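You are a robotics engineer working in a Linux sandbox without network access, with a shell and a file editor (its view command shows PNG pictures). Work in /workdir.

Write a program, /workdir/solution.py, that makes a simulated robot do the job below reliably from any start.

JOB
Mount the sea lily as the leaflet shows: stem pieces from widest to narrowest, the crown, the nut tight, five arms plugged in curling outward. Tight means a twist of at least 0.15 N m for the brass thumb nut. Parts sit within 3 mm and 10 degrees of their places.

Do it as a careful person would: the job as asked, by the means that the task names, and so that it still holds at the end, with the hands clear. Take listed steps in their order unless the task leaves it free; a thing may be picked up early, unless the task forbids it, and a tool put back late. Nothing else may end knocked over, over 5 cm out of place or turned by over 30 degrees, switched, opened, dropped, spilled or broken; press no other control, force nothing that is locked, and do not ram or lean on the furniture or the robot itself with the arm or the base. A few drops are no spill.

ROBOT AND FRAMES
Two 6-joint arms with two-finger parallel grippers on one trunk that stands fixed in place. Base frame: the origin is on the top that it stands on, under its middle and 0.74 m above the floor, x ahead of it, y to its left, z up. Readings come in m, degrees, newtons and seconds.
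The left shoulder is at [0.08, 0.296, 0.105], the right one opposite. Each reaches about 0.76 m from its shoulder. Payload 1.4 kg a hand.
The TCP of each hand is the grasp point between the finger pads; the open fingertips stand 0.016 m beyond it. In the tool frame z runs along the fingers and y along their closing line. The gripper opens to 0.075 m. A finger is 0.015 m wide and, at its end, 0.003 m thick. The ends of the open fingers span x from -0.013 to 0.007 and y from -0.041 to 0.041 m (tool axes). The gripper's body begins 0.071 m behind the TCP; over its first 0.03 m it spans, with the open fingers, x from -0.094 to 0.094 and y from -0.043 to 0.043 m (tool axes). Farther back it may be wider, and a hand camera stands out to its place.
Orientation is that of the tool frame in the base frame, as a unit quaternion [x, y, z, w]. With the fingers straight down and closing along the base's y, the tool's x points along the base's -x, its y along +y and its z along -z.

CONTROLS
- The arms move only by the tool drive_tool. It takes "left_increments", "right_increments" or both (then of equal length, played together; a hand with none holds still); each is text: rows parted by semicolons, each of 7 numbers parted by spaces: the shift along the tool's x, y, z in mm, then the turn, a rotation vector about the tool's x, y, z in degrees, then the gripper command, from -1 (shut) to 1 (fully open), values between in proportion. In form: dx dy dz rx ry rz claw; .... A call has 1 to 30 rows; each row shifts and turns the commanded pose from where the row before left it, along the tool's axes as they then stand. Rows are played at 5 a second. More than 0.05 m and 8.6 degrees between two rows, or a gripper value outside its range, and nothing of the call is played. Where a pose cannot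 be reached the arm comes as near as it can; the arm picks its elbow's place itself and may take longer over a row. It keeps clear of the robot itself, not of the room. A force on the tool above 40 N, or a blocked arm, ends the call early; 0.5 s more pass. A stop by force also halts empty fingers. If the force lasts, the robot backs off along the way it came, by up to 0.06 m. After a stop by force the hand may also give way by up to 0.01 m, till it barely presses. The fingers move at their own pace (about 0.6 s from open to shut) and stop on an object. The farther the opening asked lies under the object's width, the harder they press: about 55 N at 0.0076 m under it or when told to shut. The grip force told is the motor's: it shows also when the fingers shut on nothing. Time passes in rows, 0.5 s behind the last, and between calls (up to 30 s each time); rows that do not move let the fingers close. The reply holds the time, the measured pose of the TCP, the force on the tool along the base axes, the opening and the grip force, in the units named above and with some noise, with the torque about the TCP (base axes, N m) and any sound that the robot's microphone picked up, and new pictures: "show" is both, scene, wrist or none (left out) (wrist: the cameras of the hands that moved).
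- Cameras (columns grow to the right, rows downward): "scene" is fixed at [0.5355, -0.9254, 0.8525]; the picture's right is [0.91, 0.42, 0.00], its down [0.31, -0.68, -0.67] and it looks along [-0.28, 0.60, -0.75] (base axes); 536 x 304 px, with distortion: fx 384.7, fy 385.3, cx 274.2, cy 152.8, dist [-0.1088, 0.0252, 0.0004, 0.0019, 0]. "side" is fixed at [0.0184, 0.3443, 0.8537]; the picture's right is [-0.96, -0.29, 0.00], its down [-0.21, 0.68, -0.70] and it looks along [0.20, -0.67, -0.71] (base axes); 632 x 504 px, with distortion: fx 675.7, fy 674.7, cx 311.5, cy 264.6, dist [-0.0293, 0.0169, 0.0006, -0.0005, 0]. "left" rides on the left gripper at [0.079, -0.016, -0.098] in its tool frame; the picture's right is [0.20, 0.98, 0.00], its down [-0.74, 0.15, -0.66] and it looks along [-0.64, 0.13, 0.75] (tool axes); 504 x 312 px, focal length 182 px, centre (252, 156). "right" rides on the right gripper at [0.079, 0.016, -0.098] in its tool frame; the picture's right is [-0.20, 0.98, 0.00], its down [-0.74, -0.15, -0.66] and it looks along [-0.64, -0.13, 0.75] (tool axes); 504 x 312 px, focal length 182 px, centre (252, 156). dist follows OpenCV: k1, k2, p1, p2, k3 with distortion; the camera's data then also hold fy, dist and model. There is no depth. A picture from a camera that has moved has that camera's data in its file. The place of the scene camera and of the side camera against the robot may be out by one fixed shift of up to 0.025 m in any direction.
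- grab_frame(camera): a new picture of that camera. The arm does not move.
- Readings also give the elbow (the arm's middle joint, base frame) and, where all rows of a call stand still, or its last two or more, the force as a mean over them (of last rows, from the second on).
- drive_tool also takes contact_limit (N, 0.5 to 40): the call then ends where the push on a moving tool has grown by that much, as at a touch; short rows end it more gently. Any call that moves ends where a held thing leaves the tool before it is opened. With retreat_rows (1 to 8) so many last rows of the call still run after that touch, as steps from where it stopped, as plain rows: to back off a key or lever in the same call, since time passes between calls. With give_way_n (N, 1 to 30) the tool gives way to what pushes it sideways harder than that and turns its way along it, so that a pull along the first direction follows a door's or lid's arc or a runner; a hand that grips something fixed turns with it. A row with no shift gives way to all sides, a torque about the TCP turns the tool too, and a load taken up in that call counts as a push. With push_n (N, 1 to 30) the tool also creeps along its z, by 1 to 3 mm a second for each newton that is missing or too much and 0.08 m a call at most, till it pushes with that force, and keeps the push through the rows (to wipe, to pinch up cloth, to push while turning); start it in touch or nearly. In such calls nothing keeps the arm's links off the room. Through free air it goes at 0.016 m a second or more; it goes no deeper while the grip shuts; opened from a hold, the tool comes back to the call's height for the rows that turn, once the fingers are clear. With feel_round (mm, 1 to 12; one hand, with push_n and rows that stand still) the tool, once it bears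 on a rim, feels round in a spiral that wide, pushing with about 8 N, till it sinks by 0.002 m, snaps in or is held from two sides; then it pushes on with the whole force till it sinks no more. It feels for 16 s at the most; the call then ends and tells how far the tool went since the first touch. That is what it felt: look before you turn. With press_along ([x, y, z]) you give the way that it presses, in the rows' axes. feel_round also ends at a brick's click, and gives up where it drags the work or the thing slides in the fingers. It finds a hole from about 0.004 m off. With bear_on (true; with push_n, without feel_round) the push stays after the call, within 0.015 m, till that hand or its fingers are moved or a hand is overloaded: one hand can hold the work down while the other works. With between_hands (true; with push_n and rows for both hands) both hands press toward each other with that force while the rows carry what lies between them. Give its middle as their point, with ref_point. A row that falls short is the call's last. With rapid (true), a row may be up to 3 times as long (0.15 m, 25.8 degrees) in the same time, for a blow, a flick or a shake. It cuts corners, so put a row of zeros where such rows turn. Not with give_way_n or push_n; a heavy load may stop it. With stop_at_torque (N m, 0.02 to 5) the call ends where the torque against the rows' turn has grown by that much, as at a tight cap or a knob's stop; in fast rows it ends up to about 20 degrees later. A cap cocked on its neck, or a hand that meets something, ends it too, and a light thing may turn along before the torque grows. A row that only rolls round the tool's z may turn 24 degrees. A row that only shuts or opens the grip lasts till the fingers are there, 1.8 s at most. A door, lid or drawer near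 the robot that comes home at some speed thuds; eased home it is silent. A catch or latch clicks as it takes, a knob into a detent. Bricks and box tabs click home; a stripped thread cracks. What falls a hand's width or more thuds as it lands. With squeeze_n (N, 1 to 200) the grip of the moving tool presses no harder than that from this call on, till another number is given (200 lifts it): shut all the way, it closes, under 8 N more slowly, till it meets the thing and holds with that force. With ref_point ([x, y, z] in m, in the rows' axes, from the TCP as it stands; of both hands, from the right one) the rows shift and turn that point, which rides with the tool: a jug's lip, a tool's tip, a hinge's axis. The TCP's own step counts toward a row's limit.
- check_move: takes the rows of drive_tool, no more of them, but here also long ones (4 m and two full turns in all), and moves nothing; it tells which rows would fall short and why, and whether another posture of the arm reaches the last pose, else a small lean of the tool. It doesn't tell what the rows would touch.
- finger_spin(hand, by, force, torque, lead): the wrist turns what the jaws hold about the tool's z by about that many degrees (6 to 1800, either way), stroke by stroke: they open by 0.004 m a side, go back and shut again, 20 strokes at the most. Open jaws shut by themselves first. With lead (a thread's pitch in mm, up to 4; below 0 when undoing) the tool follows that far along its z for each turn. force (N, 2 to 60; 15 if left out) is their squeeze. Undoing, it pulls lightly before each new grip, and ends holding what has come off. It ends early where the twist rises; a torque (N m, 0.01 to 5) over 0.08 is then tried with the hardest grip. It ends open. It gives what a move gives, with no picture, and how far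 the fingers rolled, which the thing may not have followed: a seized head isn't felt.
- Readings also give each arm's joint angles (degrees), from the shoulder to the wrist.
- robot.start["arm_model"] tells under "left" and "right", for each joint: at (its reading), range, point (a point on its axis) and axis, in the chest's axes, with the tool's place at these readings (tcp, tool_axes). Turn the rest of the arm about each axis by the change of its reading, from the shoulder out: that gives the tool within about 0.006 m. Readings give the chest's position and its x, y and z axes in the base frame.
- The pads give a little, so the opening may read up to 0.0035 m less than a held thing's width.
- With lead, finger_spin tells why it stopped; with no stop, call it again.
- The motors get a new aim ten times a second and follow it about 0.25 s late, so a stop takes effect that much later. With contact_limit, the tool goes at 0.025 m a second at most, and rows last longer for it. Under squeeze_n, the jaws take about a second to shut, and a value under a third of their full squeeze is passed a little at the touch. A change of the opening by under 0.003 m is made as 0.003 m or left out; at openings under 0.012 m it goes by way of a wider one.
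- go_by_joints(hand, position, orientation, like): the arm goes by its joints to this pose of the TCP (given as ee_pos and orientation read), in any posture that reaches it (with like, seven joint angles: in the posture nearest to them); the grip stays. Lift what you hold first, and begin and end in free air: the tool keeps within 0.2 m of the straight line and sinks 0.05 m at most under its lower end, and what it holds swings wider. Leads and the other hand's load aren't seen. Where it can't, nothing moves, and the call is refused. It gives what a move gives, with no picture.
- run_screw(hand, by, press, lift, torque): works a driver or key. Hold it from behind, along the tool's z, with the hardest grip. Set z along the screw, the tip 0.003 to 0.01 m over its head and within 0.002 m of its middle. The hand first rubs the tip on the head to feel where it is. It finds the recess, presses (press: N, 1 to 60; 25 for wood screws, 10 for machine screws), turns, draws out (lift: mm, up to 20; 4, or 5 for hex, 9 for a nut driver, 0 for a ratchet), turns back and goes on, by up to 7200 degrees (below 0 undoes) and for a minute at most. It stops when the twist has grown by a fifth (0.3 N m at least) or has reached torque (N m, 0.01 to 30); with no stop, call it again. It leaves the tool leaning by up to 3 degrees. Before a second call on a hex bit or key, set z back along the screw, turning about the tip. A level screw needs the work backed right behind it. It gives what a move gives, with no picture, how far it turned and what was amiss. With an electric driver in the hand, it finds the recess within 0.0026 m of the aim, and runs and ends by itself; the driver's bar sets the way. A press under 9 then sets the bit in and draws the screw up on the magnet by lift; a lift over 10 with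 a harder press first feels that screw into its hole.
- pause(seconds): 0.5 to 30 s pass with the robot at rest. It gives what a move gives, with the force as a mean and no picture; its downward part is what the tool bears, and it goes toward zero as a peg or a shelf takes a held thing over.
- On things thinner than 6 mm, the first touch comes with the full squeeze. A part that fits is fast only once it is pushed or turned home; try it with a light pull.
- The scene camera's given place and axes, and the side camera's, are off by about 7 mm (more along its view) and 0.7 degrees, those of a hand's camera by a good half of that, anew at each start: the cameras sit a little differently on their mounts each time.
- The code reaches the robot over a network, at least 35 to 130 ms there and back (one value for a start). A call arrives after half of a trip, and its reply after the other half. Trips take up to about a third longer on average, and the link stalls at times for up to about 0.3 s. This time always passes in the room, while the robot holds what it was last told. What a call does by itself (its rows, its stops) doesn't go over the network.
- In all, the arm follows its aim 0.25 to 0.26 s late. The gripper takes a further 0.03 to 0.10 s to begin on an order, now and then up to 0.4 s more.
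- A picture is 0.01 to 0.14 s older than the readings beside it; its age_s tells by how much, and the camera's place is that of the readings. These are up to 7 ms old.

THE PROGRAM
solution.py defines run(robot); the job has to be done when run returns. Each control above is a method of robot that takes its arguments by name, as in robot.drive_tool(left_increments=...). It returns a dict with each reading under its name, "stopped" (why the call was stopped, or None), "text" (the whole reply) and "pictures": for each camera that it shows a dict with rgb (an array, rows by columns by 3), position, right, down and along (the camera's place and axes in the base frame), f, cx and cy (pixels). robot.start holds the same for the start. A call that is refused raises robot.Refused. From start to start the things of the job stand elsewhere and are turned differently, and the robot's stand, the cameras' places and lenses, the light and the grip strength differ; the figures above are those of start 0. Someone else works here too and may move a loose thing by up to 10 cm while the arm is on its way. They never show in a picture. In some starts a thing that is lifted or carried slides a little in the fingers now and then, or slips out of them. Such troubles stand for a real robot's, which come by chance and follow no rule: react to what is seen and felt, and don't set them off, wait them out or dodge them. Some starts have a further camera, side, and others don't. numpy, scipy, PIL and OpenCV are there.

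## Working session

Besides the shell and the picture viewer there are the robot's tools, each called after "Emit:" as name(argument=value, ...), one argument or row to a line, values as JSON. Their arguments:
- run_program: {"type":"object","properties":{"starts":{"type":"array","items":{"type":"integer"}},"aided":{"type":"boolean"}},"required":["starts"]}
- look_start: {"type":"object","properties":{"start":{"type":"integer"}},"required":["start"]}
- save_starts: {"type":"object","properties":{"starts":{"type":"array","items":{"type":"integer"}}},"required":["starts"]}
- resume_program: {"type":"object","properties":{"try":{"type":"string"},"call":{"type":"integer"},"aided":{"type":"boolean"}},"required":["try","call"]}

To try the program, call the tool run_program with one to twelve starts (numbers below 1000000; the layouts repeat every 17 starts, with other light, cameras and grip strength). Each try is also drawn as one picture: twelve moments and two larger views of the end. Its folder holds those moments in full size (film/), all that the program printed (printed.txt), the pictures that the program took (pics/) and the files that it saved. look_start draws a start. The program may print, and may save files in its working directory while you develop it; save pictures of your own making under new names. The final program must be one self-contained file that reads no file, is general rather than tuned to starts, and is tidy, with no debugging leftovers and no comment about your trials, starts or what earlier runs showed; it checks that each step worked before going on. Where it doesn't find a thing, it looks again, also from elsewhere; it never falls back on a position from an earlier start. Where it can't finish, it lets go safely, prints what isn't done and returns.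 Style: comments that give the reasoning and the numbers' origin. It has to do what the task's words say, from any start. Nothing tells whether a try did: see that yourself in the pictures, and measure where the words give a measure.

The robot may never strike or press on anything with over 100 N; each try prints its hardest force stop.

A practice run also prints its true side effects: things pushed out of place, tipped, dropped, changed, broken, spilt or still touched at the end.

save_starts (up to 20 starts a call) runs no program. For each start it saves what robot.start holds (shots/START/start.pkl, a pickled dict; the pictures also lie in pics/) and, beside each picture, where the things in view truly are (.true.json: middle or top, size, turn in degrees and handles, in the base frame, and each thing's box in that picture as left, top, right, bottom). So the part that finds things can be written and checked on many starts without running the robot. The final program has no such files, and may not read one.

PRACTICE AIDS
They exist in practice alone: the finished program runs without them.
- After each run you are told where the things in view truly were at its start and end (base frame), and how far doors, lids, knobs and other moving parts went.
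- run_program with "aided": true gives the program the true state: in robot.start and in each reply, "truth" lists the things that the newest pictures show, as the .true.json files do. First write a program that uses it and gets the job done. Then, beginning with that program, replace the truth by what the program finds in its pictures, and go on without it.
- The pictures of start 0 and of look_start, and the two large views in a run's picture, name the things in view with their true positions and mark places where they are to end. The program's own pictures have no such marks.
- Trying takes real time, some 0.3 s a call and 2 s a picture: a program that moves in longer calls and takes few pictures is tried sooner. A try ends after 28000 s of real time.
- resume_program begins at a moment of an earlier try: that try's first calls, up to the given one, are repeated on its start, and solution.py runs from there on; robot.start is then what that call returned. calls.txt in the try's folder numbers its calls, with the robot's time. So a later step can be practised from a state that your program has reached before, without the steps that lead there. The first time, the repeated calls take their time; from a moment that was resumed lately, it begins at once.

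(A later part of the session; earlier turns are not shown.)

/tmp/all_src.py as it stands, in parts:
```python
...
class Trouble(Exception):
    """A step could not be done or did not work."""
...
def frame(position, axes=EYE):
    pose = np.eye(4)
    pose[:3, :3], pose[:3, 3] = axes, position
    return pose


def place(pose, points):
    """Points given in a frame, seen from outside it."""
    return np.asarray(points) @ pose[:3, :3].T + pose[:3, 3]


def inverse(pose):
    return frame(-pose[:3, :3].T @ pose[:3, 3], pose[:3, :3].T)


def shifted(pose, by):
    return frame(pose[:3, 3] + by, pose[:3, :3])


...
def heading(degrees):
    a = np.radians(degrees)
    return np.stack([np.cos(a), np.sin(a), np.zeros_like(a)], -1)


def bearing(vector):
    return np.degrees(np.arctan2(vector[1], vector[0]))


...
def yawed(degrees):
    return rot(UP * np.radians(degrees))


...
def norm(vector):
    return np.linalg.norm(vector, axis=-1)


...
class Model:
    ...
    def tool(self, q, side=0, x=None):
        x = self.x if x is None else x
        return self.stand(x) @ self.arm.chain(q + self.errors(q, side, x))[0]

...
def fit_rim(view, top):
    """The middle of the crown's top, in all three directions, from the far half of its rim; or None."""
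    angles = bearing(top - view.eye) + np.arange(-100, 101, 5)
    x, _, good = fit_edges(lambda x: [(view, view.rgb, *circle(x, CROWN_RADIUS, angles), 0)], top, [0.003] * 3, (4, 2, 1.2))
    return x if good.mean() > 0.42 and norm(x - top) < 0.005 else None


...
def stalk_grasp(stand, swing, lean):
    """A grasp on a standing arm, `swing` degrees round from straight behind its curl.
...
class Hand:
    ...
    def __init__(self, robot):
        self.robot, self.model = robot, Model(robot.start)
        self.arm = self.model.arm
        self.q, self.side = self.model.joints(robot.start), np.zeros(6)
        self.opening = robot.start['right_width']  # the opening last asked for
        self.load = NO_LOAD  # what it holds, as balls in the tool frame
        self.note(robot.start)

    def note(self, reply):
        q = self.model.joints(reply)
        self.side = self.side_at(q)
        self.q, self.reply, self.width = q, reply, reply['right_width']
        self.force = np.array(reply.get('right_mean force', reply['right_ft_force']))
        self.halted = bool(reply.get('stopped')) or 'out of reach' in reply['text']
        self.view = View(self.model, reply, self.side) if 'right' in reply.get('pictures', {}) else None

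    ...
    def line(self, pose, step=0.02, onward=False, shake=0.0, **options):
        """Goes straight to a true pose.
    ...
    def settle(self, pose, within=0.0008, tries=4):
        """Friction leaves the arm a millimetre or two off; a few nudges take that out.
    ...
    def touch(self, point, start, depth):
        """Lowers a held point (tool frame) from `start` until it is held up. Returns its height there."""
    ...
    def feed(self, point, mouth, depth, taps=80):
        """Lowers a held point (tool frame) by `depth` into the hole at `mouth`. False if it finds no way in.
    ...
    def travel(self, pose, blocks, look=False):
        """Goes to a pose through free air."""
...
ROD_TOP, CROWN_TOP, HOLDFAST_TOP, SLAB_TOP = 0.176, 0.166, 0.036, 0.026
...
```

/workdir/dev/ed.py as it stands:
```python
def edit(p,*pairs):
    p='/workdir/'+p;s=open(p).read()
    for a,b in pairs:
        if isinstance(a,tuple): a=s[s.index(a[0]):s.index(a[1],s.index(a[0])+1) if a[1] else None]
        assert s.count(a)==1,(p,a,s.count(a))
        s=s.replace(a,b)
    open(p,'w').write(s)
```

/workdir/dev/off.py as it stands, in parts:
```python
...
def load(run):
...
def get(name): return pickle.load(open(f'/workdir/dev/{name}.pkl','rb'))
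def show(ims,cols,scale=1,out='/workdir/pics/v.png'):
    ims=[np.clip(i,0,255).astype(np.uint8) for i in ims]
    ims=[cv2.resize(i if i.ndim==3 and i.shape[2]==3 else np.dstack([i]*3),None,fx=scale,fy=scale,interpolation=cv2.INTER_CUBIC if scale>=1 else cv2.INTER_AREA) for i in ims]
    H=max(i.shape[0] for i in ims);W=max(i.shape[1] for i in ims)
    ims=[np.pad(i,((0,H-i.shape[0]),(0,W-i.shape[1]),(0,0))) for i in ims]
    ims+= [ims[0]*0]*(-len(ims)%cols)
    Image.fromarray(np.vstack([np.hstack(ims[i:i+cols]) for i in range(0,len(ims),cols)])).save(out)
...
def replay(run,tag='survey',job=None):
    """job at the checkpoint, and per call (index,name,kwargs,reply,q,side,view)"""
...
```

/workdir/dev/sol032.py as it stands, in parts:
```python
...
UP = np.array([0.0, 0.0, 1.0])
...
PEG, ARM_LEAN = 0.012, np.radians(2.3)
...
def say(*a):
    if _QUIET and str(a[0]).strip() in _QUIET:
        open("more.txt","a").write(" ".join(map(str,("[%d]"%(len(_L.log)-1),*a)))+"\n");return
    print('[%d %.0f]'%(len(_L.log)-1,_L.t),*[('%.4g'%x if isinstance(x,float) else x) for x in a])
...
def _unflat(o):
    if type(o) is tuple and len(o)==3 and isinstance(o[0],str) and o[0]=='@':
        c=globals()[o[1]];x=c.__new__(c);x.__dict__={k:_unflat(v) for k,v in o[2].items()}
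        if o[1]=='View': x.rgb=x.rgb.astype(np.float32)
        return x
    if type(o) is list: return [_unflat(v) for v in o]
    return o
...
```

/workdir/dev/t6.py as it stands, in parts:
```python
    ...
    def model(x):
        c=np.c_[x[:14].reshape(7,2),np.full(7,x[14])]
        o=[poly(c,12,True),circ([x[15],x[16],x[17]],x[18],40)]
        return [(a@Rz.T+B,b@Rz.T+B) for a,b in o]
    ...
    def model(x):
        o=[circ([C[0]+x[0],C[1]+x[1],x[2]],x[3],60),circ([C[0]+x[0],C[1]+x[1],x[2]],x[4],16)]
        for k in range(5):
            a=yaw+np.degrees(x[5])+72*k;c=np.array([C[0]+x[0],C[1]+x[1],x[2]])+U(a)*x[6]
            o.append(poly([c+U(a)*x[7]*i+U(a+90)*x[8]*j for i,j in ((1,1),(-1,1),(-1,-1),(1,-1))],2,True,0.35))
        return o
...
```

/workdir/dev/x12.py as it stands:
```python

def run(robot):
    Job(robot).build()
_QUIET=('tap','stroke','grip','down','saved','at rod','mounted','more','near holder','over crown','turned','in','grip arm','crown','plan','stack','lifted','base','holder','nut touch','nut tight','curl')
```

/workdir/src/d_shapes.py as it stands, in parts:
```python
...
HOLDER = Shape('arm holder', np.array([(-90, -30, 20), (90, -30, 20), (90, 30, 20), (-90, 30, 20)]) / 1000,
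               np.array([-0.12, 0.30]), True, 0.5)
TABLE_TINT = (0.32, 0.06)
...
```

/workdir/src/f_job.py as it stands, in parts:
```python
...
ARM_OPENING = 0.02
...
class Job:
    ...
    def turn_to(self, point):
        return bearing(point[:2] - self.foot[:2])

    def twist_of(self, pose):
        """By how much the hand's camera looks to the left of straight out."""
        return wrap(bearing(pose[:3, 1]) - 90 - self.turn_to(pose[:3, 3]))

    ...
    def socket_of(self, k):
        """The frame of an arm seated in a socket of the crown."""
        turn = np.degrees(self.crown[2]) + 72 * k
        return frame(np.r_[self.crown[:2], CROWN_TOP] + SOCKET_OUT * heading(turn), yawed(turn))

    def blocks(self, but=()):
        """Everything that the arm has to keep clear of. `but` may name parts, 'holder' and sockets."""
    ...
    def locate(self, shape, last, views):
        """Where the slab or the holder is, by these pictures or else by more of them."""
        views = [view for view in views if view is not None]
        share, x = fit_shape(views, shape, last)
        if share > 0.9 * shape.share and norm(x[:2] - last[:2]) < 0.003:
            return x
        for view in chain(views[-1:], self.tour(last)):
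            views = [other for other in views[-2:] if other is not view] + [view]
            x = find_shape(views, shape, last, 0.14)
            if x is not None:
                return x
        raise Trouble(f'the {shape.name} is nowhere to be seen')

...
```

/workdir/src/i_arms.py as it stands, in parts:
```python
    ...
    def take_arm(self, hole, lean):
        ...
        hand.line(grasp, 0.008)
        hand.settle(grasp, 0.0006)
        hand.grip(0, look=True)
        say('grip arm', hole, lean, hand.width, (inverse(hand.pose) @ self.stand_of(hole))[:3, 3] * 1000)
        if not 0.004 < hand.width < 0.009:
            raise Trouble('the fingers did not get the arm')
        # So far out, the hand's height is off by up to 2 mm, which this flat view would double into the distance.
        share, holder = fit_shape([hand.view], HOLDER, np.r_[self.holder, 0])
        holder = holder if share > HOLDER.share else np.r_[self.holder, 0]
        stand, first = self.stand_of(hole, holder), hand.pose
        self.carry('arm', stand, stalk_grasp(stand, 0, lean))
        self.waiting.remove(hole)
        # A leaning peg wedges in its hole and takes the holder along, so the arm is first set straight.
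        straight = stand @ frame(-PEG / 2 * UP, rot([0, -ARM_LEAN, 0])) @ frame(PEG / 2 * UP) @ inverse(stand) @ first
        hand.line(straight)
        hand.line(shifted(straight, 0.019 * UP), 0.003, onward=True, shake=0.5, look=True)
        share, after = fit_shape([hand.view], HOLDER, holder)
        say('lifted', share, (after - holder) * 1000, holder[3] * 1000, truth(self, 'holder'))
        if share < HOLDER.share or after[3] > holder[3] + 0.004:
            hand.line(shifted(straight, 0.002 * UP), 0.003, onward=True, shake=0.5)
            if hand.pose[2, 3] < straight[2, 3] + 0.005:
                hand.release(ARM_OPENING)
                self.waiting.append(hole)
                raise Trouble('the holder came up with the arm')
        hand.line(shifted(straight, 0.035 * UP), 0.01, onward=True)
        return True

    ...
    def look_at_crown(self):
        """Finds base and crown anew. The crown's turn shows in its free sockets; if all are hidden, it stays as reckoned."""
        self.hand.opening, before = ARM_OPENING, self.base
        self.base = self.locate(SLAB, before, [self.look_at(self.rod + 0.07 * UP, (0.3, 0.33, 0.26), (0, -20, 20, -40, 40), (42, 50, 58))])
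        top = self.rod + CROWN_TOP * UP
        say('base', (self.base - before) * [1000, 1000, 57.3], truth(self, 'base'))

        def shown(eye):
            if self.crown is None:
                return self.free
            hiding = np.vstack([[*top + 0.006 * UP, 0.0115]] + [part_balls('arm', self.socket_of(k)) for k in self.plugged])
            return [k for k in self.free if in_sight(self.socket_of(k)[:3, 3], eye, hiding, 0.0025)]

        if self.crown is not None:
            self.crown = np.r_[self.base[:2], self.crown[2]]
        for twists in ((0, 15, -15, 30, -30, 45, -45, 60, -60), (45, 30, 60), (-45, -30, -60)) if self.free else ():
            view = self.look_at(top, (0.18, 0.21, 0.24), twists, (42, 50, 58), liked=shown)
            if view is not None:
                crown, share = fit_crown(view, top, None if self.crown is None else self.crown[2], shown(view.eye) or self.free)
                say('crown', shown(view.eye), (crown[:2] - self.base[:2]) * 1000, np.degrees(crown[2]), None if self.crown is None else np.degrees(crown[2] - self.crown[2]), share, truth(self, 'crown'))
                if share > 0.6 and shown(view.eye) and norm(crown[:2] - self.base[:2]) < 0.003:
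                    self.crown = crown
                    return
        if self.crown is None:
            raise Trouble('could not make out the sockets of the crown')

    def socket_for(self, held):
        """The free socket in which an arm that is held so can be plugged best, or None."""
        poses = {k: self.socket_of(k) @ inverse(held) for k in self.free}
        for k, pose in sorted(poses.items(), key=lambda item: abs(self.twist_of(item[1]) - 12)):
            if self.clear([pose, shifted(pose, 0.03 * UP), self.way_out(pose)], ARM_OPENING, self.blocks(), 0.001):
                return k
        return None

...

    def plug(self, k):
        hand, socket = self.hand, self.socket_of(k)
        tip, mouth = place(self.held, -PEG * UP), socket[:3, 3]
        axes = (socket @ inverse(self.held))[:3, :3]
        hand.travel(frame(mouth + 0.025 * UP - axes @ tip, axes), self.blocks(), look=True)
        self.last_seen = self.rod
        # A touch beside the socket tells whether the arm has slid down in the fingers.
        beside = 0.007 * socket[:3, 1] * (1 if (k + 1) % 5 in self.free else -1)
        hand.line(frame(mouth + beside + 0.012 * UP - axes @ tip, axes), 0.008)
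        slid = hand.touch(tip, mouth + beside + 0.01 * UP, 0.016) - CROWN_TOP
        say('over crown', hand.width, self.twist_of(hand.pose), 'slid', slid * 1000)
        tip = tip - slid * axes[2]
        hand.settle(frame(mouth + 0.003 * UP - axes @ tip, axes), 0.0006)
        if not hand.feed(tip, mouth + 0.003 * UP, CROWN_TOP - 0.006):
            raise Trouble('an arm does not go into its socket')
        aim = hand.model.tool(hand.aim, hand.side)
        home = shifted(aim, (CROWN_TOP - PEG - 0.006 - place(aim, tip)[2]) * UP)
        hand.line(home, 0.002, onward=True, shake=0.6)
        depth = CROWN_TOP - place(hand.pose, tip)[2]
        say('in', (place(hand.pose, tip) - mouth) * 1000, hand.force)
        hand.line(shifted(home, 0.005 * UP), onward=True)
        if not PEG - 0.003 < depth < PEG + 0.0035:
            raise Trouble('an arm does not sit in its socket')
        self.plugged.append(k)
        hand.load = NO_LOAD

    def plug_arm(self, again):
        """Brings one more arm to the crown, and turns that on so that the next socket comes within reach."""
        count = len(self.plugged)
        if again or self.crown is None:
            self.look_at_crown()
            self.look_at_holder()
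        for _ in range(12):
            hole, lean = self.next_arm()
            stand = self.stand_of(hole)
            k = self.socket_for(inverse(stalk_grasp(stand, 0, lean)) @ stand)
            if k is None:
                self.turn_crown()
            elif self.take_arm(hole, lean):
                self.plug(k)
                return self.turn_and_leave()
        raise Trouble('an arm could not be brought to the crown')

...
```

```bash
cd /workdir && cat > /tmp/a.py <<'E'
exec(open('/workdir/dev/off.py').read())
P=pickle.load(open('/workdir/dev/plugs.pkl','rb'))
A=[];B=[];C=[]
for p in P:
    v=_unflat(p['view']);top=np.r_[p['crown'][:2],CROWN_TOP];m=fit_rim(v,top)
    R=yawed(bearing(top-[0.06,-0.3,0]));S=p['socket'][:3,:3]
    print(p['run'],p['ok'],p['off']*1000,'slid %.1f'%(p['slid']*1000),None if m is None else ((m-top)*1000@R))
    if m is not None and p['ok']: A.append(p['off']);B.append((m-top)@R);C.append(m-top)
A,B,C=map(np.array,(A,B,C));print(A.mean(0),A.std(0));
E
python3 /tmp/a.py
```

```text
032_start0 True [  0.06  -0.9  -10.73] slid -1.7 [ 1.17 -0.65 -1.83]
032_start0 True [  0.35  -0.34 -11.14] slid 0.7 [ 1.22  0.38 -2.18]
032_start0 True [  0.71  -0.52 -10.96] slid -1.0 [ 1.67 -0.73 -1.84]
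032_start0 True [  1.19  -0.43 -10.82] slid 2.3 [ 1.22 -0.22 -2.13]
032_start0 True [  0.25  -2.13 -11.21] slid -1.5 [ 0.52 -0.49 -1.74]
032_start5 True [  0.9   -0.26 -13.57] slid -1.8 [ 1.09 -0.51 -1.01]
032_start5 False [-2.9  -2.15 -2.78] slid -1.9 None
032_start5 True [  1.37   0.33 -10.93] slid -2.4 [ 1.52  0.8  -1.39]
032_start5 True [  1.07   1.09 -10.47] slid -1.7 [ 1.27  0.31 -1.09]
032_start5 True [ -0.13   0.11 -10.07] slid -1.6 [ 0.62 -0.25 -1.16]
032_start14 True [ 1.5   0.09 -8.74] slid -2.0 [ 1.12  1.35 -1.27]
032_start14 True [ 1.3   0.54 -8.84] slid -1.3 [ 1.27 -0.38 -1.14]
032_start14 True [ 1.15  0.66 -8.88] slid -1.3 [ 0.8   1.17 -0.99]
032_start14 True [  1.09   1.12 -10.1 ] slid -2.0 [ 0.61  1.21 -0.99]
032_start16 True [ -0.46   0.32 -11.07] slid -1.1 [ 0.38  0.63 -1.5 ]
032_start16 True [ -0.57  -0.31 -10.16] slid 6.6 [ 0.73  0.76 -1.53]
032_start16 True [  0.3   -0.14 -11.13] slid 4.9 [ 0.63  0.05 -1.49]
032_start10 True [  0.6   -0.2  -10.84] slid 4.7 [ 0.83  1.1  -2.14]
032_start10 True [  0.02  -1.14 -10.69] slid -0.2 [ 1.47  0.31 -1.88]
032_start10 True [  0.84   0.11 -10.23] slid 1.8 [ 1.74  0.45 -1.99]
032_start10 True [ -0.42  -0.11 -10.99] slid -0.6 [ 1.33  0.78 -2.24]
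032_start10 True [ 0.28 -0.52 -9.91] slid -0.9 [ 1.41  1.17 -2.41]
032_start3 False [-0.78 -4.78  4.22] slid -1.6 [ 1.75 -0.72 -0.7 ]
032_start3 True [  1.55  -0.76 -10.56] slid -1.9 [ 1.86 -0.21 -1.04]
032_start3 True [  2.68  -0.2  -10.45] slid -2.1 [ 1.   -0.87 -0.8 ]
032_start3 True [ 3.75  0.13 -9.11] slid -2.3 [ 1.59  0.19 -0.77]
[ 0.   -0.   -0.01] [0. 0. 0.]
```

```bash
cd /workdir && cat > /tmp/e.py <<'E'
exec(open('dev/ed.py').read())
edit('src/d_shapes.py',("np.array([-0.12, 0.30]), True, 0.5)","np.array([-0.12, 0.30]), True, 0.36)"))
edit('src/f_job.py',("if share > 0.9 * shape.share and","if share > max(0.5, 0.9 * shape.share) and"))
edit('src/i_arms.py',
("""        holder = holder if share > HOLDER.share else np.r_[self.holder, 0]
""","""        holder = holder if share > 0.5 else np.r_[self.holder, 0]
        self.holder = holder[:3]
"""),
("if share < HOLDER.share or after[3]","if share < 0.5 or after[3]"),
("""        self.hand.opening, before = ARM_OPENING, self.base
        self.base = self.locate""","""        before = self.base
        if not len(self.hand.load):
            self.hand.opening = ARM_OPENING
        self.base = self.locate"""),
("if share > 0.6 and shown(view.eye) and norm(crown[:2] - self.base[:2]) < 0.003:","if share > 0.6 and shown(view.eye) and norm(crown[:2] - self.base[:2]) < 0.005:"),
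(("    def plug(self, k):","        aim = hand.model.tool(hand.aim"),'''    def bring_to_socket(self):
        """Takes the held arm over a free socket. Returns its number and its frame as it shows from there."""
        self.last_seen = self.rod
        for _ in range(3):
            k, top = self.socket_for(self.held), np.r_[self.crown[:2], CROWN_TOP]
            if k is None:
                break
            hover = shifted(self.socket_of(k) @ inverse(self.held), (PEG + 0.025) * UP)
            middle = fit_rim(self.hand.travel(hover, self.blocks(), look=True), top)
            if middle is not None:
                # So near, the blurred rim shows 0.7 mm too far out.
                return k, shifted(self.socket_of(k), middle - top - 0.0007 * heading(self.turn_to(top)))
            say('no rim')
            self.look_at_crown()
        raise Trouble('no free socket is within reach')

    def plug(self):
        hand, (k, socket) = self.hand, self.bring_to_socket()
        tip, mouth, axes = place(self.held, -PEG * UP), socket[:3, 3], (socket @ inverse(self.held))[:3, :3]
        # A touch beside the socket tells whether the arm has slid down in the fingers.
        beside = 0.007 * socket[:3, 1] * (1 if (k + 1) % 5 in self.free else -1)
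        hand.line(frame(mouth + beside + 0.012 * UP - axes @ tip, axes), 0.008)
        slid = hand.touch(tip, mouth + beside + 0.01 * UP, 0.016) - mouth[2]
        say('over crown', hand.width, self.twist_of(hand.pose), 'slid', slid * 1000)
        tip = tip - slid * axes[2]
        hand.settle(frame(mouth + 0.003 * UP - axes @ tip, axes), 0.0006)
        if not hand.feed(tip, mouth, 0.006):
            raise Trouble('an arm does not go into its socket')
'''),
("(CROWN_TOP - PEG - 0.006 - place(aim, tip)[2])","(mouth[2] - PEG - 0.006 - place(aim, tip)[2])"),
("depth = CROWN_TOP - place(hand.pose, tip)[2]","depth = mouth[2] - place(hand.pose, tip)[2]"),
("""            k = self.socket_for(inverse(stalk_grasp(stand, 0, lean)) @ stand)
            if k is None:
""","""            if self.socket_for(inverse(stalk_grasp(stand, 0, lean)) @ stand) is None:
"""),
("self.plug(k)\n","self.plug()\n"))
E
python3 /tmp/e.py && dev/mk.sh dev/x12.py && time python3 /tmp/b.py | cut -c1-230
```

```text
022_start0  [1.5s] (array([-0.04,  0.02, -0.35]), 0.02, 42) 42 42 42 42 47  [1.4s] (array([ 0.04, -0.02,  0.35]), 0.075, 20)
022_start1 42 42 42  [1.2s] (array([-0.02,  0.  , -0.17]), 0.075, 20) 42 47
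022_start2 42 42 42 42 47
022_start3 42 47  [1.9s] (array([-0.04,  0.  , -0.35]), 0.075, 20) 42 42 47  [2.0s] (array([ 0.04, -0.  ,  0.35]), 0.075, 20)
022_start4 42 42 42 42 42
022_start5  [16.0s] (array([-0.2 , -0.06, -0.87]), 0.02, 42) 42 42 42 42 47  [17.3s] (array([0.09, 0.02, 1.2 ]), 0.075, 33)  [3.5s] (array([0.09, 0.03, 0.  ]), 0.075, 42)
024_start6 42 42 42 42 42
024_start7  [1.0s] (array([-0.02,  0.02, -0.35]), 0.02, 42) 42 42 42 42 47  [0.8s] (array([ 0.02, -0.02,  0.35]), 0.075, 20)
024_start8 42 42  [1.0s] (array([-0.02,  0.02, -0.17]), 0.075, 20) 42 42 52  [1.1s] (array([ 0.02, -0.02,  0.17]), 0.075, 20)
024_start9 42 42  [1.0s] (array([-0.02,  0.  , -0.35]), 0.075, 20) 42 42 52  [0.5s] (array([0.02, 0.  , 0.35]), 0.075, 20)
024_start10 42 42 42 42 42
024_start11 42 42 42 42 42
024_start12 42 42 42 47  [0.9s] (array([-0.04,  0.  ,  0.  ]), 0.075, 42) 47  [1.8s] (array([ 0.04, -0.  ,  0.  ]), 0.075, 42)
024_start13  [1.0s] (array([-0.02,  0.02, -0.35]), 0.02, 42) 42 42 42 42 47  [1.1s] (array([ 0.02, -0.02,  0.35]), 0.075, 20)
030_start14  [5.2s] (array([-0.08, -0.06, -1.05]), 0.02, 42) 42 42 42 42 42  [2.7s] (array([0.08, 0.03, 1.26]), 0.075, 33)
030_start15 42 42 42 42 47
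030_start16 42 42 42 42 42
real	1m11.774s
user	1m11.571s
sys	0m0.178s
```

Emit:
run_program(
  starts=[3],
  aided=true,
)

```text
start 3: the program ran to its end; ended at 1308 s after 568 calls; force stops 0; side effects: none; picture: runs/033_start3/film.png
truly, at the start (base frame, m): sea lily base middle [0.368, -0.284, 0.088], turned -60.0 degrees; widest stem piece middle [0.199, -0.253, 0.01], turned -48.0 degrees; wide stem piece middle [0.266, -0.081, 0.01], turned -29.0 degrees; middling stem piece middle [0.118, -0.127, 0.01], turned -41.0 degrees; narrow stem piece middle [0.211, -0.32, 0.01], turned -9.0 degrees; narrowest stem piece middle [0.244, -0.147, 0.01], turned -44.0 degrees; sea lily crown middle [0.34, -0.496, 0.015], turned -49.0 degrees; feathery arm middle [0.508, -0.415, 0.056], turned 54.0 degrees; feathery arm middle [0.535, -0.435, 0.056], turned 54.0 degrees; feathery arm middle [0.563, -0.456, 0.056], turned 54.0 degrees; feathery arm middle [0.59, -0.476, 0.056], turned 54.0 degrees; feathery arm middle [0.617, -0.496, 0.056], turned 54.0 degrees; brass thumb nut middle [0.261, -0.358, 0.006], turned -150.0 degrees; sea lily leaflet middle [0.511, -0.045, 0.133], turned -40.0 degrees; arm holder middle [0.552, -0.47, 0.011], turned -36.0 degrees
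truly, at the end (base frame, m): sea lily base middle [0.36, -0.22, 0.088], turned -52.0 degrees; widest stem piece middle [0.358, -0.222, 0.046], turned -23.0 degrees; wide stem piece middle [0.358, -0.222, 0.066], turned -53.0 degrees; middling stem piece middle [0.358, -0.222, 0.086], turned -71.0 degrees; narrow stem piece middle [0.357, -0.222, 0.106], turned 40.0 degrees; narrowest stem piece middle [0.357, -0.222, 0.126], turned -62.0 degrees; sea lily crown middle [0.358, -0.222, 0.151], turned 17.0 degrees; feathery arm middle [0.397, -0.223, 0.201], turned -1.0 degrees; feathery arm middle [0.37, -0.184, 0.201], turned 71.0 degrees; feathery arm middle [0.325, -0.199, 0.201], turned 143.0 degrees; feathery arm middle [0.325, -0.244, 0.201], turned -145.0 degrees; feathery arm middle [0.368, -0.261, 0.201], turned -73.0 degrees; brass thumb nut middle [0.358, -0.222, 0.172], turned -154.0 degrees; sea lily leaflet middle [0.511, -0.045, 0.133], turned -40.0 degrees; arm holder middle [0.551, -0.472, 0.011], turned -37.0 degrees
[25 75] base moved [-0.01  0.06  0.  ]
[325 748]    >> drive_tool {'stop_at_torque': 0.2} stopped in row 15 (right hand): the torque grew by the amount asked
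[403 910] drag [ 0.55 -0.47 -0.64] [ 0.53 -0.47 -0.99] 0.075 33
[412 934] dragged 0.0598 [-0.1 -1.5  1.3]
[527 1208] regrip 4 0.0056
[538 1237] regrip 4 0.0056
[549 1262] regrip 4 0.0056
[555 1281] drag [ 0.53 -0.47 -0.98] [ 0.55 -0.47 -0.64] 0.075 20
[564 1299] dragged 0.0598 [ 7.1 -1.7  0.3]
[568 1308] DONE 8.303 -8.797
```

Emit:
run_program(
  starts=[5,14,16,1,2,4],
  aided=true,
)

```text
start 5: the program ran to its end; ended at 2485 s after 988 calls; force stops 0; side effects: none; picture: runs/034_start5/film.png
truly, at the start (base frame, m): sea lily base middle [0.382, -0.355, 0.088], turned -72.0 degrees; widest stem piece middle [0.161, -0.348, 0.01], turned -59.0 degrees; wide stem piece middle [0.333, -0.191, 0.01], turned -69.0 degrees; middling stem piece middle [0.18, -0.156, 0.01], turned -27.0 degrees; narrow stem piece middle [0.268, -0.468, 0.01], turned -43.0 degrees; narrowest stem piece middle [0.215, -0.282, 0.01], turned -56.0 degrees; sea lily crown middle [0.463, -0.537, 0.015], turned -73.0 degrees; feathery arm middle [0.591, -0.446, 0.056], turned 75.0 degrees; feathery arm middle [0.624, -0.455, 0.056], turned 75.0 degrees; feathery arm middle [0.657, -0.464, 0.056], turned 75.0 degrees; feathery arm middle [0.69, -0.472, 0.056], turned 75.0 degrees; feathery arm middle [0.723, -0.481, 0.056], turned 75.0 degrees; brass thumb nut middle [0.308, -0.514, 0.006], turned -106.0 degrees; clamp thumb nut middle [-0.113, 0.17, 0.007], turned -135.0 degrees
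truly, at the end (base frame, m): sea lily base middle [0.378, -0.358, 0.088], turned 133.0 degrees; widest stem piece middle [0.38, -0.355, 0.046], turned 170.0 degrees; wide stem piece middle [0.38, -0.355, 0.066], turned 104.0 degrees; middling stem piece middle [0.38, -0.355, 0.086], turned 133.0 degrees; narrow stem piece middle [0.38, -0.355, 0.106], turned -174.0 degrees; narrowest stem piece middle [0.38, -0.355, 0.126], turned 163.0 degrees; sea lily crown middle [0.38, -0.355, 0.151], turned 121.0 degrees; feathery arm middle [0.34, -0.352, 0.201], turned 175.0 degrees; feathery arm middle [0.364, -0.392, 0.201], turned -113.0 degrees; feathery arm middle [0.409, -0.382, 0.201], turned -41.0 degrees; feathery arm middle [0.293, -0.535, 0.004], turned -79.0 degrees; feathery arm middle [0.535, -0.623, 0.056], turned 22.0 degrees; brass thumb nut middle [0.38, -0.355, 0.172], turned 99.0 degrees; arm holder middle [0.492, -0.567, 0.011], turned -68.0 degrees; sea lily leaflet middle [0.64, -0.158, 0.133], turned -43.0 degrees; clamp thumb nut middle [-0.113, 0.17, 0.007], turned -135.0 degrees
[436 919]    >> drive_tool {'stop_at_torque': 0.2} stopped in row 17 (right hand): the torque grew by the amount asked
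[444 930]    >> drive_tool {'stop_at_torque': 0.2} stopped in row 3 (right hand): the torque grew by the amount asked
[448 934]    >> drive_tool {} OOR: row 1 (row 1: the arm can't take that pose from this posture; short by 0.0 m and 3.0 degrees)
[452 944] drag [ 0.65 -0.48 -0.19] [ 0.49 -0.56 -1.24] 0.02 42
[462 980] dragged 0.0058 [-1.1  1.3 -0.3]
[588 1262] TROUBLE no free socket is within reach
[602 1305] regrip 4 0.0055
[615 1342] regrip 0 0.0055
[624 1372] regrip 1 0.0055
[633 1401] regrip 4 0.0058
[644 1429] regrip 0 0.0058
[653 1461] regrip 1 0.0055
[664 1493] regrip 4 0.0055
[676 1529] regrip 0 0.0055
[685 1559] regrip 1 0.0055
[697 1593] regrip 4 0.0058
[706 1617] regrip 0 0.0058
[717 1653] regrip 1 0.0055
[722 1674] TROUBLE an arm could not be brought to the crown
[733 1707] regrip 4 0.0055
[743 1741] regrip 0 0.0055
[754 1775] regrip 1 0.0055
[766 1808] regrip 4 0.0055
[776 1834] regrip 0 0.0058
[786 1865] regrip 1 0.0055
[796 1896] regrip 4 0.0055
[807 1930] regrip 0 0.0055
[817 1963] regrip 1 0.0055
[826 1990] regrip 4 0.0055
[834 2013] regrip 0 0.0058
[843 2043] regrip 1 0.0055
[848 2063] TROUBLE an arm could not be brought to the crown
[860 2099] regrip 4 0.0055
[874 2138] regrip 0 0.0055
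[886 2174] regrip 1 0.0055
[895 2202] regrip 4 0.0058
[904 2226] regrip 0 0.0055
[914 2258] regrip 1 0.0058
[924 2288] regrip 4 0.0055
[935 2323] regrip 0 0.0055
[946 2360] regrip 1 0.0055
[958 2394] regrip 4 0.0058
[969 2422] regrip 0 0.0055
[980 2458] regrip 1 0.0058
[985 2478] TROUBLE an arm could not be brought to the crown
Traceback (most recent call last): | File "solution.py", line 2017, in run | File "solution.py", line 1986, in run | File "solution.py", line 1973, in build | File "solution.py", line 1978, in finish | File "solution.py", line 1956, in attempt | File "solution.py", line 1922, in plug_arm | <run_path>.Trouble: an arm could not be brought to the crown

start 14: the program ran to its end; ended at 1263 s after 547 calls; force stops 0; side effects: none; picture: runs/034_start14/film.png
truly, at the start (base frame, m): sea lily base middle [0.421, -0.342, 0.088], turned -31.0 degrees; widest stem piece middle [0.227, -0.468, 0.01], turned -45.0 degrees; wide stem piece middle [0.324, -0.246, 0.01], turned -55.0 degrees; middling stem piece middle [0.202, -0.137, 0.01], turned -71.0 degrees; narrow stem piece middle [0.197, -0.361, 0.01], turned -21.0 degrees; narrowest stem piece middle [0.311, -0.392, 0.01], turned -59.0 degrees; sea lily crown middle [0.401, -0.531, 0.015], turned -83.0 degrees; feathery arm middle [0.526, -0.439, 0.056], turned 77.0 degrees; feathery arm middle [0.559, -0.447, 0.056], turned 77.0 degrees; feathery arm middle [0.593, -0.455, 0.056], turned 77.0 degrees; feathery arm middle [0.626, -0.463, 0.056], turned 77.0 degrees; feathery arm middle [0.659, -0.47, 0.056], turned 77.0 degrees; brass thumb nut middle [0.309, -0.458, 0.006], turned -145.0 degrees; arm holder middle [0.588, -0.473, 0.011], turned -13.0 degrees
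truly, at the end (base frame, m): sea lily base middle [0.422, -0.335, 0.088], turned -21.0 degrees; widest stem piece middle [0.421, -0.338, 0.046], turned 2.0 degrees; wide stem piece middle [0.42, -0.338, 0.066], turned -68.0 degrees; middling stem piece middle [0.421, -0.338, 0.086], turned -117.0 degrees; narrow stem piece middle [0.421, -0.338, 0.106], turned 44.0 degrees; narrowest stem piece middle [0.421, -0.338, 0.126], turned -18.0 degrees; sea lily crown middle [0.421, -0.338, 0.151], turned -23.0 degrees; feathery arm middle [0.456, -0.318, 0.201], turned 31.0 degrees; feathery arm middle [0.411, -0.299, 0.201], turned 103.0 degrees; feathery arm middle [0.382, -0.334, 0.201], turned 175.0 degrees; feathery arm middle [0.405, -0.374, 0.201], turned -113.0 degrees; feathery arm middle [0.451, -0.364, 0.201], turned -41.0 degrees; brass thumb nut middle [0.421, -0.338, 0.172], turned -137.0 degrees; arm holder middle [0.582, -0.486, 0.011], turned 6.0 degrees
[327 749]    >> drive_tool {'stop_at_torque': 0.2} stopped in row 17 (right hand): the torque grew by the amount asked
[335 761]    >> drive_tool {'stop_at_torque': 0.2} stopped in row 3 (right hand): the torque grew by the amount asked
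[343 773] drag [ 0.59 -0.47 -0.22] [ 0.51 -0.53 -1.27] 0.02 42
[351 797] dragged 0.0058 [ 2.1 -0.8  1.5]
[531 1217] regrip 0 0.0058
[536 1234] drag [ 0.51 -0.52 -1.39] [ 0.58 -0.48  0.11] 0.075 20
[543 1253] dragged 0.0595 [14.3 -5.7  1.4]
[547 1262] DONE 9.641 -5.719

start 16: the program ran to its end; ended at 461 s after 273 calls; force stops 0; side effects: none; picture: runs/034_start16/film.png
truly, at the start (base frame, m): sea lily base middle [0.338, -0.31, 0.088], turned -39.0 degrees; widest stem piece middle [0.133, -0.359, 0.01], turned -73.0 degrees; wide stem piece middle [0.147, -0.102, 0.01], turned -48.0 degrees; middling stem piece middle [0.234, -0.23, 0.01], turned -38.0 degrees; narrow stem piece middle [0.166, -0.418, 0.01], turned -20.0 degrees; narrowest stem piece middle [0.245, -0.182, 0.01], turned -19.0 degrees; sea lily crown middle [0.372, -0.511, 0.015], turned -29.0 degrees; feathery arm middle [0.467, -0.41, 0.056], turned 42.0 degrees; feathery arm middle [0.489, -0.435, 0.056], turned 42.0 degrees; feathery arm middle [0.512, -0.46, 0.056], turned 42.0 degrees; feathery arm middle [0.535, -0.485, 0.056], turned 42.0 degrees; feathery arm middle [0.558, -0.511, 0.056], turned 42.0 degrees; brass thumb nut middle [0.258, -0.377, 0.006], turned -134.0 degrees; sea lily leaflet middle [0.483, -0.043, 0.133], turned -47.0 degrees; arm holder middle [0.499, -0.473, 0.011], turned -48.0 degrees
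truly, at the end (base frame, m): sea lily base middle [0.338, -0.31, 0.088], turned -39.0 degrees; widest stem piece middle [0.337, -0.312, 0.046], turned -57.0 degrees; wide stem piece middle [0.337, -0.312, 0.066], turned -121.0 degrees; middling stem piece middle [0.337, -0.313, 0.086], turned -43.0 degrees; narrow stem piece middle [0.338, -0.313, 0.106], turned 50.0 degrees; narrowest stem piece middle [0.337, -0.313, 0.126], turned -49.0 degrees; sea lily crown middle [0.338, -0.312, 0.151], turned 32.0 degrees; feathery arm middle [0.467, -0.41, 0.056], turned 42.0 degrees; feathery arm middle [0.489, -0.435, 0.056], turned 42.0 degrees; feathery arm middle [0.512, -0.46, 0.056], turned 42.0 degrees; feathery arm middle [0.535, -0.485, 0.056], turned 42.0 degrees; feathery arm middle [0.558, -0.511, 0.056], turned 42.0 degrees; brass thumb nut middle [0.224, -0.322, 0.006], turned -117.0 degrees; arm holder middle [0.499, -0.473, 0.011], turned -48.0 degrees; sea lily leaflet middle [0.483, -0.043, 0.133], turned -47.0 degrees
[261 434] moved nut [-34.06  55.22   0.  ]
[262 436] TROUBLE the nut is out of reach
[265 442] TROUBLE the nut is out of reach
[268 449] TROUBLE the nut is out of reach
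[271 456] TROUBLE the nut is out of reach
ceback (most recent call last): | File "solution.py", line 2017, in run | File "solution.py", line 1986, in run | File "solution.py", line 1971, in build | File "solution.py", line 1956, in attempt | File "solution.py", line 1524, in screw_nut | File "solution.py", line 1471, in bring_to_rod | File "solution.py", line 1438, in take | File "solution.py", line 1390, in plan | <run_path>.Trouble: the nut is out of reach

start 1: the program ran to its end; ended at 1241 s after 495 calls; force stops 0; side effects: lily holder tipped; picture: runs/034_start1/film.png
truly, at the start (base frame, m): sea lily base middle [0.358, -0.306, 0.088], turned -45.0 degrees; widest stem piece middle [0.246, -0.226, 0.01], turned -60.0 degrees; wide stem piece middle [0.213, -0.091, 0.01], turned -57.0 degrees; middling stem piece middle [0.137, -0.18, 0.01], turned -26.0 degrees; narrow stem piece middle [0.184, -0.149, 0.01], turned -31.0 degrees; narrowest stem piece middle [0.331, -0.144, 0.01], turned -51.0 degrees; sea lily crown middle [0.357, -0.532, 0.015], turned -53.0 degrees; feathery arm middle [0.466, -0.42, 0.056], turned 53.0 degrees; feathery arm middle [0.493, -0.44, 0.056], turned 53.0 degrees; feathery arm middle [0.52, -0.46, 0.056], turned 53.0 degrees; feathery arm middle [0.547, -0.48, 0.056], turned 53.0 degrees; feathery arm middle [0.575, -0.501, 0.056], turned 53.0 degrees; brass thumb nut middle [0.304, -0.422, 0.006], turned -101.0 degrees; sea lily leaflet middle [0.49, -0.017, 0.133], turned -41.0 degrees; arm holder middle [0.509, -0.475, 0.011], turned -37.0 degrees
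truly, at the end (base frame, m): sea lily base middle [0.358, -0.306, 0.088], turned -45.0 degrees; widest stem piece middle [0.357, -0.308, 0.046], turned -86.0 degrees; wide stem piece middle [0.356, -0.309, 0.066], turned -119.0 degrees; middling stem piece middle [0.357, -0.309, 0.086], turned -52.0 degrees; narrow stem piece middle [0.356, -0.308, 0.106], turned -86.0 degrees; narrowest stem piece middle [0.356, -0.308, 0.126], turned -78.0 degrees; sea lily crown middle [0.357, -0.308, 0.151], turned -43.0 degrees; feathery arm middle [0.148, -0.246, 0.026], turned -176.0 degrees; feathery arm middle [0.151, -0.28, 0.026], turned -177.0 degrees; feathery arm middle [0.153, -0.315, 0.026], turned -176.0 degrees; feathery arm middle [0.155, -0.348, 0.026], turned -177.0 degrees; feathery arm middle [0.156, -0.382, 0.026], turned -176.0 degrees; brass thumb nut middle [0.356, -0.308, 0.172], turned -127.0 degrees; arm holder middle [0.203, -0.312, 0.031], turned -86.0 degrees; sea lily leaflet middle [0.49, -0.017, 0.133], turned -41.0 degrees
[446 1033]    >> drive_tool {'stop_at_torque': 0.2} stopped in row 17 (right hand): the torque grew by the amount asked
[460 1060] TROUBLE the fingers did not get the arm
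[472 1104] TROUBLE an arm is out of reach
[477 1136] TROUBLE an arm is out of reach
[493 1225] TROUBLE an arm is out of reach
Traceback (most recent call last): | File "solution.py", line 2017, in run | File "solution.py", line 1986, in run | File "solution.py", line 1973, in build | File "solution.py", line 1978, in finish | File "solution.py", line 1956, in attempt | File "solution.py", line 1915, in plug_arm | File "solution.py", line 1722, in next_arm | <run_path>.Trouble: an arm is out of reach

start 2: the program ran to its end; ended at 1514 s after 670 calls; force stops 0; side effects: none; picture: runs/034_start2/film.png
truly, at the start (base frame, m): sea lily base middle [0.361, -0.298, 0.088], turned -53.0 degrees; widest stem piece middle [0.223, -0.361, 0.01], turned -82.0 degrees; wide stem piece middle [0.142, -0.254, 0.01], turned -49.0 degrees; middling stem piece middle [0.096, -0.181, 0.01], turned -8.0 degrees; narrow stem piece middle [0.157, -0.388, 0.01], turned -23.0 degrees; narrowest stem piece middle [0.244, -0.124, 0.01], turned -9.0 degrees; sea lily crown middle [0.361, -0.538, 0.015], turned -37.0 degrees; feathery arm middle [0.438, -0.417, 0.056], turned 47.0 degrees; feathery arm middle [0.463, -0.44, 0.056], turned 47.0 degrees; feathery arm middle [0.487, -0.463, 0.056], turned 47.0 degrees; feathery arm middle [0.512, -0.487, 0.056], turned 47.0 degrees; feathery arm middle [0.537, -0.51, 0.056], turned 47.0 degrees; brass thumb nut middle [0.273, -0.452, 0.006], turned -162.0 degrees; arm holder middle [0.475, -0.477, 0.011], turned -43.0 degrees
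truly, at the end (base frame, m): sea lily base middle [0.364, -0.291, 0.088], turned -45.0 degrees; widest stem piece middle [0.363, -0.294, 0.046], turned -31.0 degrees; wide stem piece middle [0.362, -0.293, 0.066], turned -67.0 degrees; middling stem piece middle [0.362, -0.293, 0.086], turned -38.0 degrees; narrow stem piece middle [0.363, -0.294, 0.106], turned 70.0 degrees; narrowest stem piece middle [0.362, -0.293, 0.126], turned -49.0 degrees; sea lily crown middle [0.362, -0.293, 0.151], turned 24.0 degrees; feathery arm middle [0.402, -0.29, 0.201], turned 6.0 degrees; feathery arm middle [0.371, -0.254, 0.201], turned 78.0 degrees; feathery arm middle [0.328, -0.273, 0.201], turned 150.0 degrees; feathery arm middle [0.332, -0.319, 0.201], turned -138.0 degrees; feathery arm middle [0.377, -0.33, 0.201], turned -66.0 degrees; brass thumb nut middle [0.362, -0.293, 0.172], turned -135.0 degrees; arm holder middle [0.472, -0.474, 0.011], turned -44.0 degrees
[292 563] not seen nut
[428 929]    >> drive_tool {'stop_at_torque': 0.2} stopped in row 10 (right hand): the torque grew by the amount asked
[520 1138] no rim
[647 1449] regrip 0 0.0057
[654 1472] regrip 0 0.0057
[664 1495] regrip 0 0.0057
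[670 1514] DONE 8.291 -8.337

start 4: the program ran to its end; ended at 1530 s after 693 calls; force stops 0; side effects: none; picture: runs/034_start4/film.png
truly, at the start (base frame, m): sea lily base middle [0.338, -0.247, 0.088], turned -32.0 degrees; widest stem piece middle [0.155, -0.276, 0.01], turned -26.0 degrees; wide stem piece middle [0.227, -0.093, 0.01], turned -29.0 degrees; middling stem piece middle [0.076, -0.125, 0.01], turned -29.0 degrees; narrow stem piece middle [0.24, -0.375, 0.01], turned -26.0 degrees; narrowest stem piece middle [0.176, -0.161, 0.01], turned -37.0 degrees; sea lily crown middle [0.301, -0.523, 0.015], turned -45.0 degrees; feathery arm middle [0.506, -0.383, 0.056], turned 15.0 degrees; feathery arm middle [0.515, -0.415, 0.056], turned 15.0 degrees; feathery arm middle [0.524, -0.448, 0.056], turned 15.0 degrees; feathery arm middle [0.532, -0.481, 0.056], turned 15.0 degrees; feathery arm middle [0.541, -0.514, 0.056], turned 15.0 degrees; brass thumb nut middle [0.194, -0.425, 0.006], turned -130.0 degrees; arm holder middle [0.506, -0.453, 0.011], turned -75.0 degrees; sea lily leaflet middle [0.502, -0.124, 0.133], turned -45.0 degrees
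truly, at the end (base frame, m): sea lily base middle [0.338, -0.237, 0.088], turned -23.0 degrees; widest stem piece middle [0.338, -0.24, 0.046], turned -28.0 degrees; wide stem piece middle [0.337, -0.24, 0.066], turned -122.0 degrees; middling stem piece middle [0.338, -0.24, 0.086], turned -75.0 degrees; narrow stem piece middle [0.338, -0.24, 0.106], turned 16.0 degrees; narrowest stem piece middle [0.337, -0.24, 0.126], turned -51.0 degrees; sea lily crown middle [0.338, -0.24, 0.151], turned 46.0 degrees; feathery arm middle [0.373, -0.222, 0.201], turned 27.0 degrees; feathery arm middle [0.33, -0.201, 0.201], turned 100.0 degrees; feathery arm middle [0.299, -0.235, 0.201], turned 172.0 degrees; feathery arm middle [0.321, -0.276, 0.201], turned -116.0 degrees; feathery arm middle [0.366, -0.269, 0.201], turned -44.0 degrees; brass thumb nut middle [0.338, -0.24, 0.172], turned -71.0 degrees; arm holder middle [0.503, -0.448, 0.011], turned -76.0 degrees; sea lily leaflet middle [0.502, -0.124, 0.133], turned -45.0 degrees
[41 67]    >> drive_tool {} OOR: row 1 (row 1: the arm would meet the robot's body; short by 0.004 m and 1.0 degrees)
[42 68]    >> drive_tool {} OOR: row 1 (row 1: the arm would meet the robot's body; short by 0.005 m and 1.0 degrees)
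[134 247] not seen wide stem piece
[462 1010]    >> drive_tool {'stop_at_torque': 0.2} stopped in row 10 (right hand): the torque grew by the amount asked
[665 1454]    >> drive_tool {} OOR: row 21 (row 21: the arm can't take that pose from this posture; short by 0.011 m and 2.0 degrees)
[671 1470] regrip 0 0.0056
[679 1492] regrip 0 0.0056
[688 1512] regrip 0 0.0056
[693 1530] DONE 9.565 -10.2
```

```bash
cd /workdir && awk -F'[][]' '$2>=444 && $2<=475' runs/034_start1/more.txt | cut -c1-200; cat > /tmp/a.py <<'E'
exec(open('/workdir/dev/off.py').read())
job,L=replay('034_start1','tight')
V=[l for l in L[448:470] if l and l['v']]
for l in L[448:470]:
    if l: print(l['i'],l['pose'][:3,3]*1000,l['r']['right_width'],l['r']['right_ft_force'],[(t['centre'],t['yaw'],t['tilt']) for t in l['r'].get('truth') or [] if 'holder' in t['name']] if l['v'] else '')
show([l['v'].rgb for l in V][:6],3,0.9);print([l['i'] for l in V])
E
python3 /tmp/a.py
```

```text
[446] stroke 20 2208 0.0224 -0.07 [-2.5  0.4  1. ]
[447]   more -26.7 -24.8 0.29
[448]   more -30.7 -28.3 0.4
[448] nut tight 2207.742921383751 0.32
[450] saved tight
[451] base [0.58 0.54 0.14] [([0.358, -0.306, 0.088], -45.0, 0)]
[452] crown [0, 1, 2, 3, 4] [-0.15 -0.31] 10.976762272222677 None 0.7625 [([0.357, -0.308, 0.151], -43.0, 0)]
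[453] holder [-0.93  0.28 -4.21]
[453] curl 0.31536144 -0.35816544
[454] near holder [ 0.87 -0.41 10.89]
[460] grip arm 0 42 0.0 [32.14 -0.25 31.85]
[460] saved trouble461
[470] base [-0.7  -0.51 -0.19] [([0.358, -0.306, 0.088], -45.0, 0)]
[471] crown [1, 2, 3, 4] [0.56 0.19] 11.146541932266564 0.16977966004388648 0.984375 [([0.357, -0.308, 0.151], -43.0, 0)]
[472] holder [  79.56  121.75 1556.94]
[472] curl 0.0 0.0024831772
[472] saved trouble473
[475] base [ 0.61 -0.11 -0.  ] [([0.358, -0.306, 0.088], -45.0, 0)]
448 [ 336.04 -304.58  183.  ] 0.0224 [-6.6, -0.9, 0.1] 
449 [ 336.59 -303.59  183.26] 0.0445 [-0.6, 0.1, -1.3] 
450 [ 308.73 -301.84  196.06] 0.0445 [3.4, -0.1, 2.6] 
451 [ 243.47 -318.91  236.75] 0.0205 [1.1, -0.5, 1.5] [([0.509, -0.475, 0.011], -37.0, 0)]
452 [ 327.88 -317.47  242.74] 0.0205 [-1.4, -0.8, -1.7] [([0.509, -0.475, 0.011], -37.0, 0)]
453 [ 434.54 -525.13  171.64] 0.0749 [-2.9, 1.8, -0.8] [([0.509, -0.475, 0.011], -37.0, 0)]
454 [ 426.94 -454.46   90.76] 0.0199 [1.8, -0.8, 1.5] [([0.509, -0.475, 0.011], -37.0, 0)]
455 [ 444.5  -433.87   69.04] 0.0199 [-3.7, 0.8, -0.3] 
456 [ 445.29 -431.02   64.23] 0.0199 [-5.1, 2.8, -1.1] 
457 [ 445.25 -431.71   65.48] 0.0199 [-4.7, 3.0, -1.6] 
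458 [ 443.96 -432.39   65.82] 0.0199 [-1.9, 0.2, -0.1] 
459 [ 444.43 -432.87   64.77] 0.0199 [1.2, -1.9, 1.1] 
460 [ 444.27 -432.46   65.18] 0.0 [-0.6, -0.5, -0.8] [([0.509, -0.475, 0.011], -37.0, 0)]
461 [ 446.17 -433.32   66.16] 0.0146 [-0.7, -0.9, -0.3] 
462 [ 429.69 -445.1   111.53] 0.0148 [-1.4, 1.5, -3.1] 
463 [ 429.82 -445.18  111.43] 0.0154 [-0.5, 1.5, -2.9] 
464 [ 245.72 -317.44  233.59] 0.0161 [0.5, -1.0, 0.8] [([0.251, -0.362, 0.173], -85.0, 22)]
465 [ 316.99 -369.28  219.2 ] 0.0163 [0.0, 0.9, -2.7] [([0.34, -0.417, 0.158], -65.0, 19)]
466 [ 298.25 -281.7   248.11] 0.0165 [1.8, -0.3, -1.6] [([0.316, -0.328, 0.186], -77.0, 14)]
467 [ 283.11 -178.38  224.08] 0.0194 [-2.0, -2.1, -5.5] [([0.298, -0.226, 0.157], -91.0, 10)]
468 [ 211.26 -297.05  149.87] 0.0199 [1.0, 0.4, 1.4] [([0.203, -0.312, 0.031], -86.0, 118)]
469 [ 189.19 -390.19  147.59] 0.0199 [-1.3, 0.7, -1.8] [([0.203, -0.312, 0.031], -86.0, 118)]
[451, 452, 453, 454, 460, 464, 465, 466, 467, 468, 469]
```

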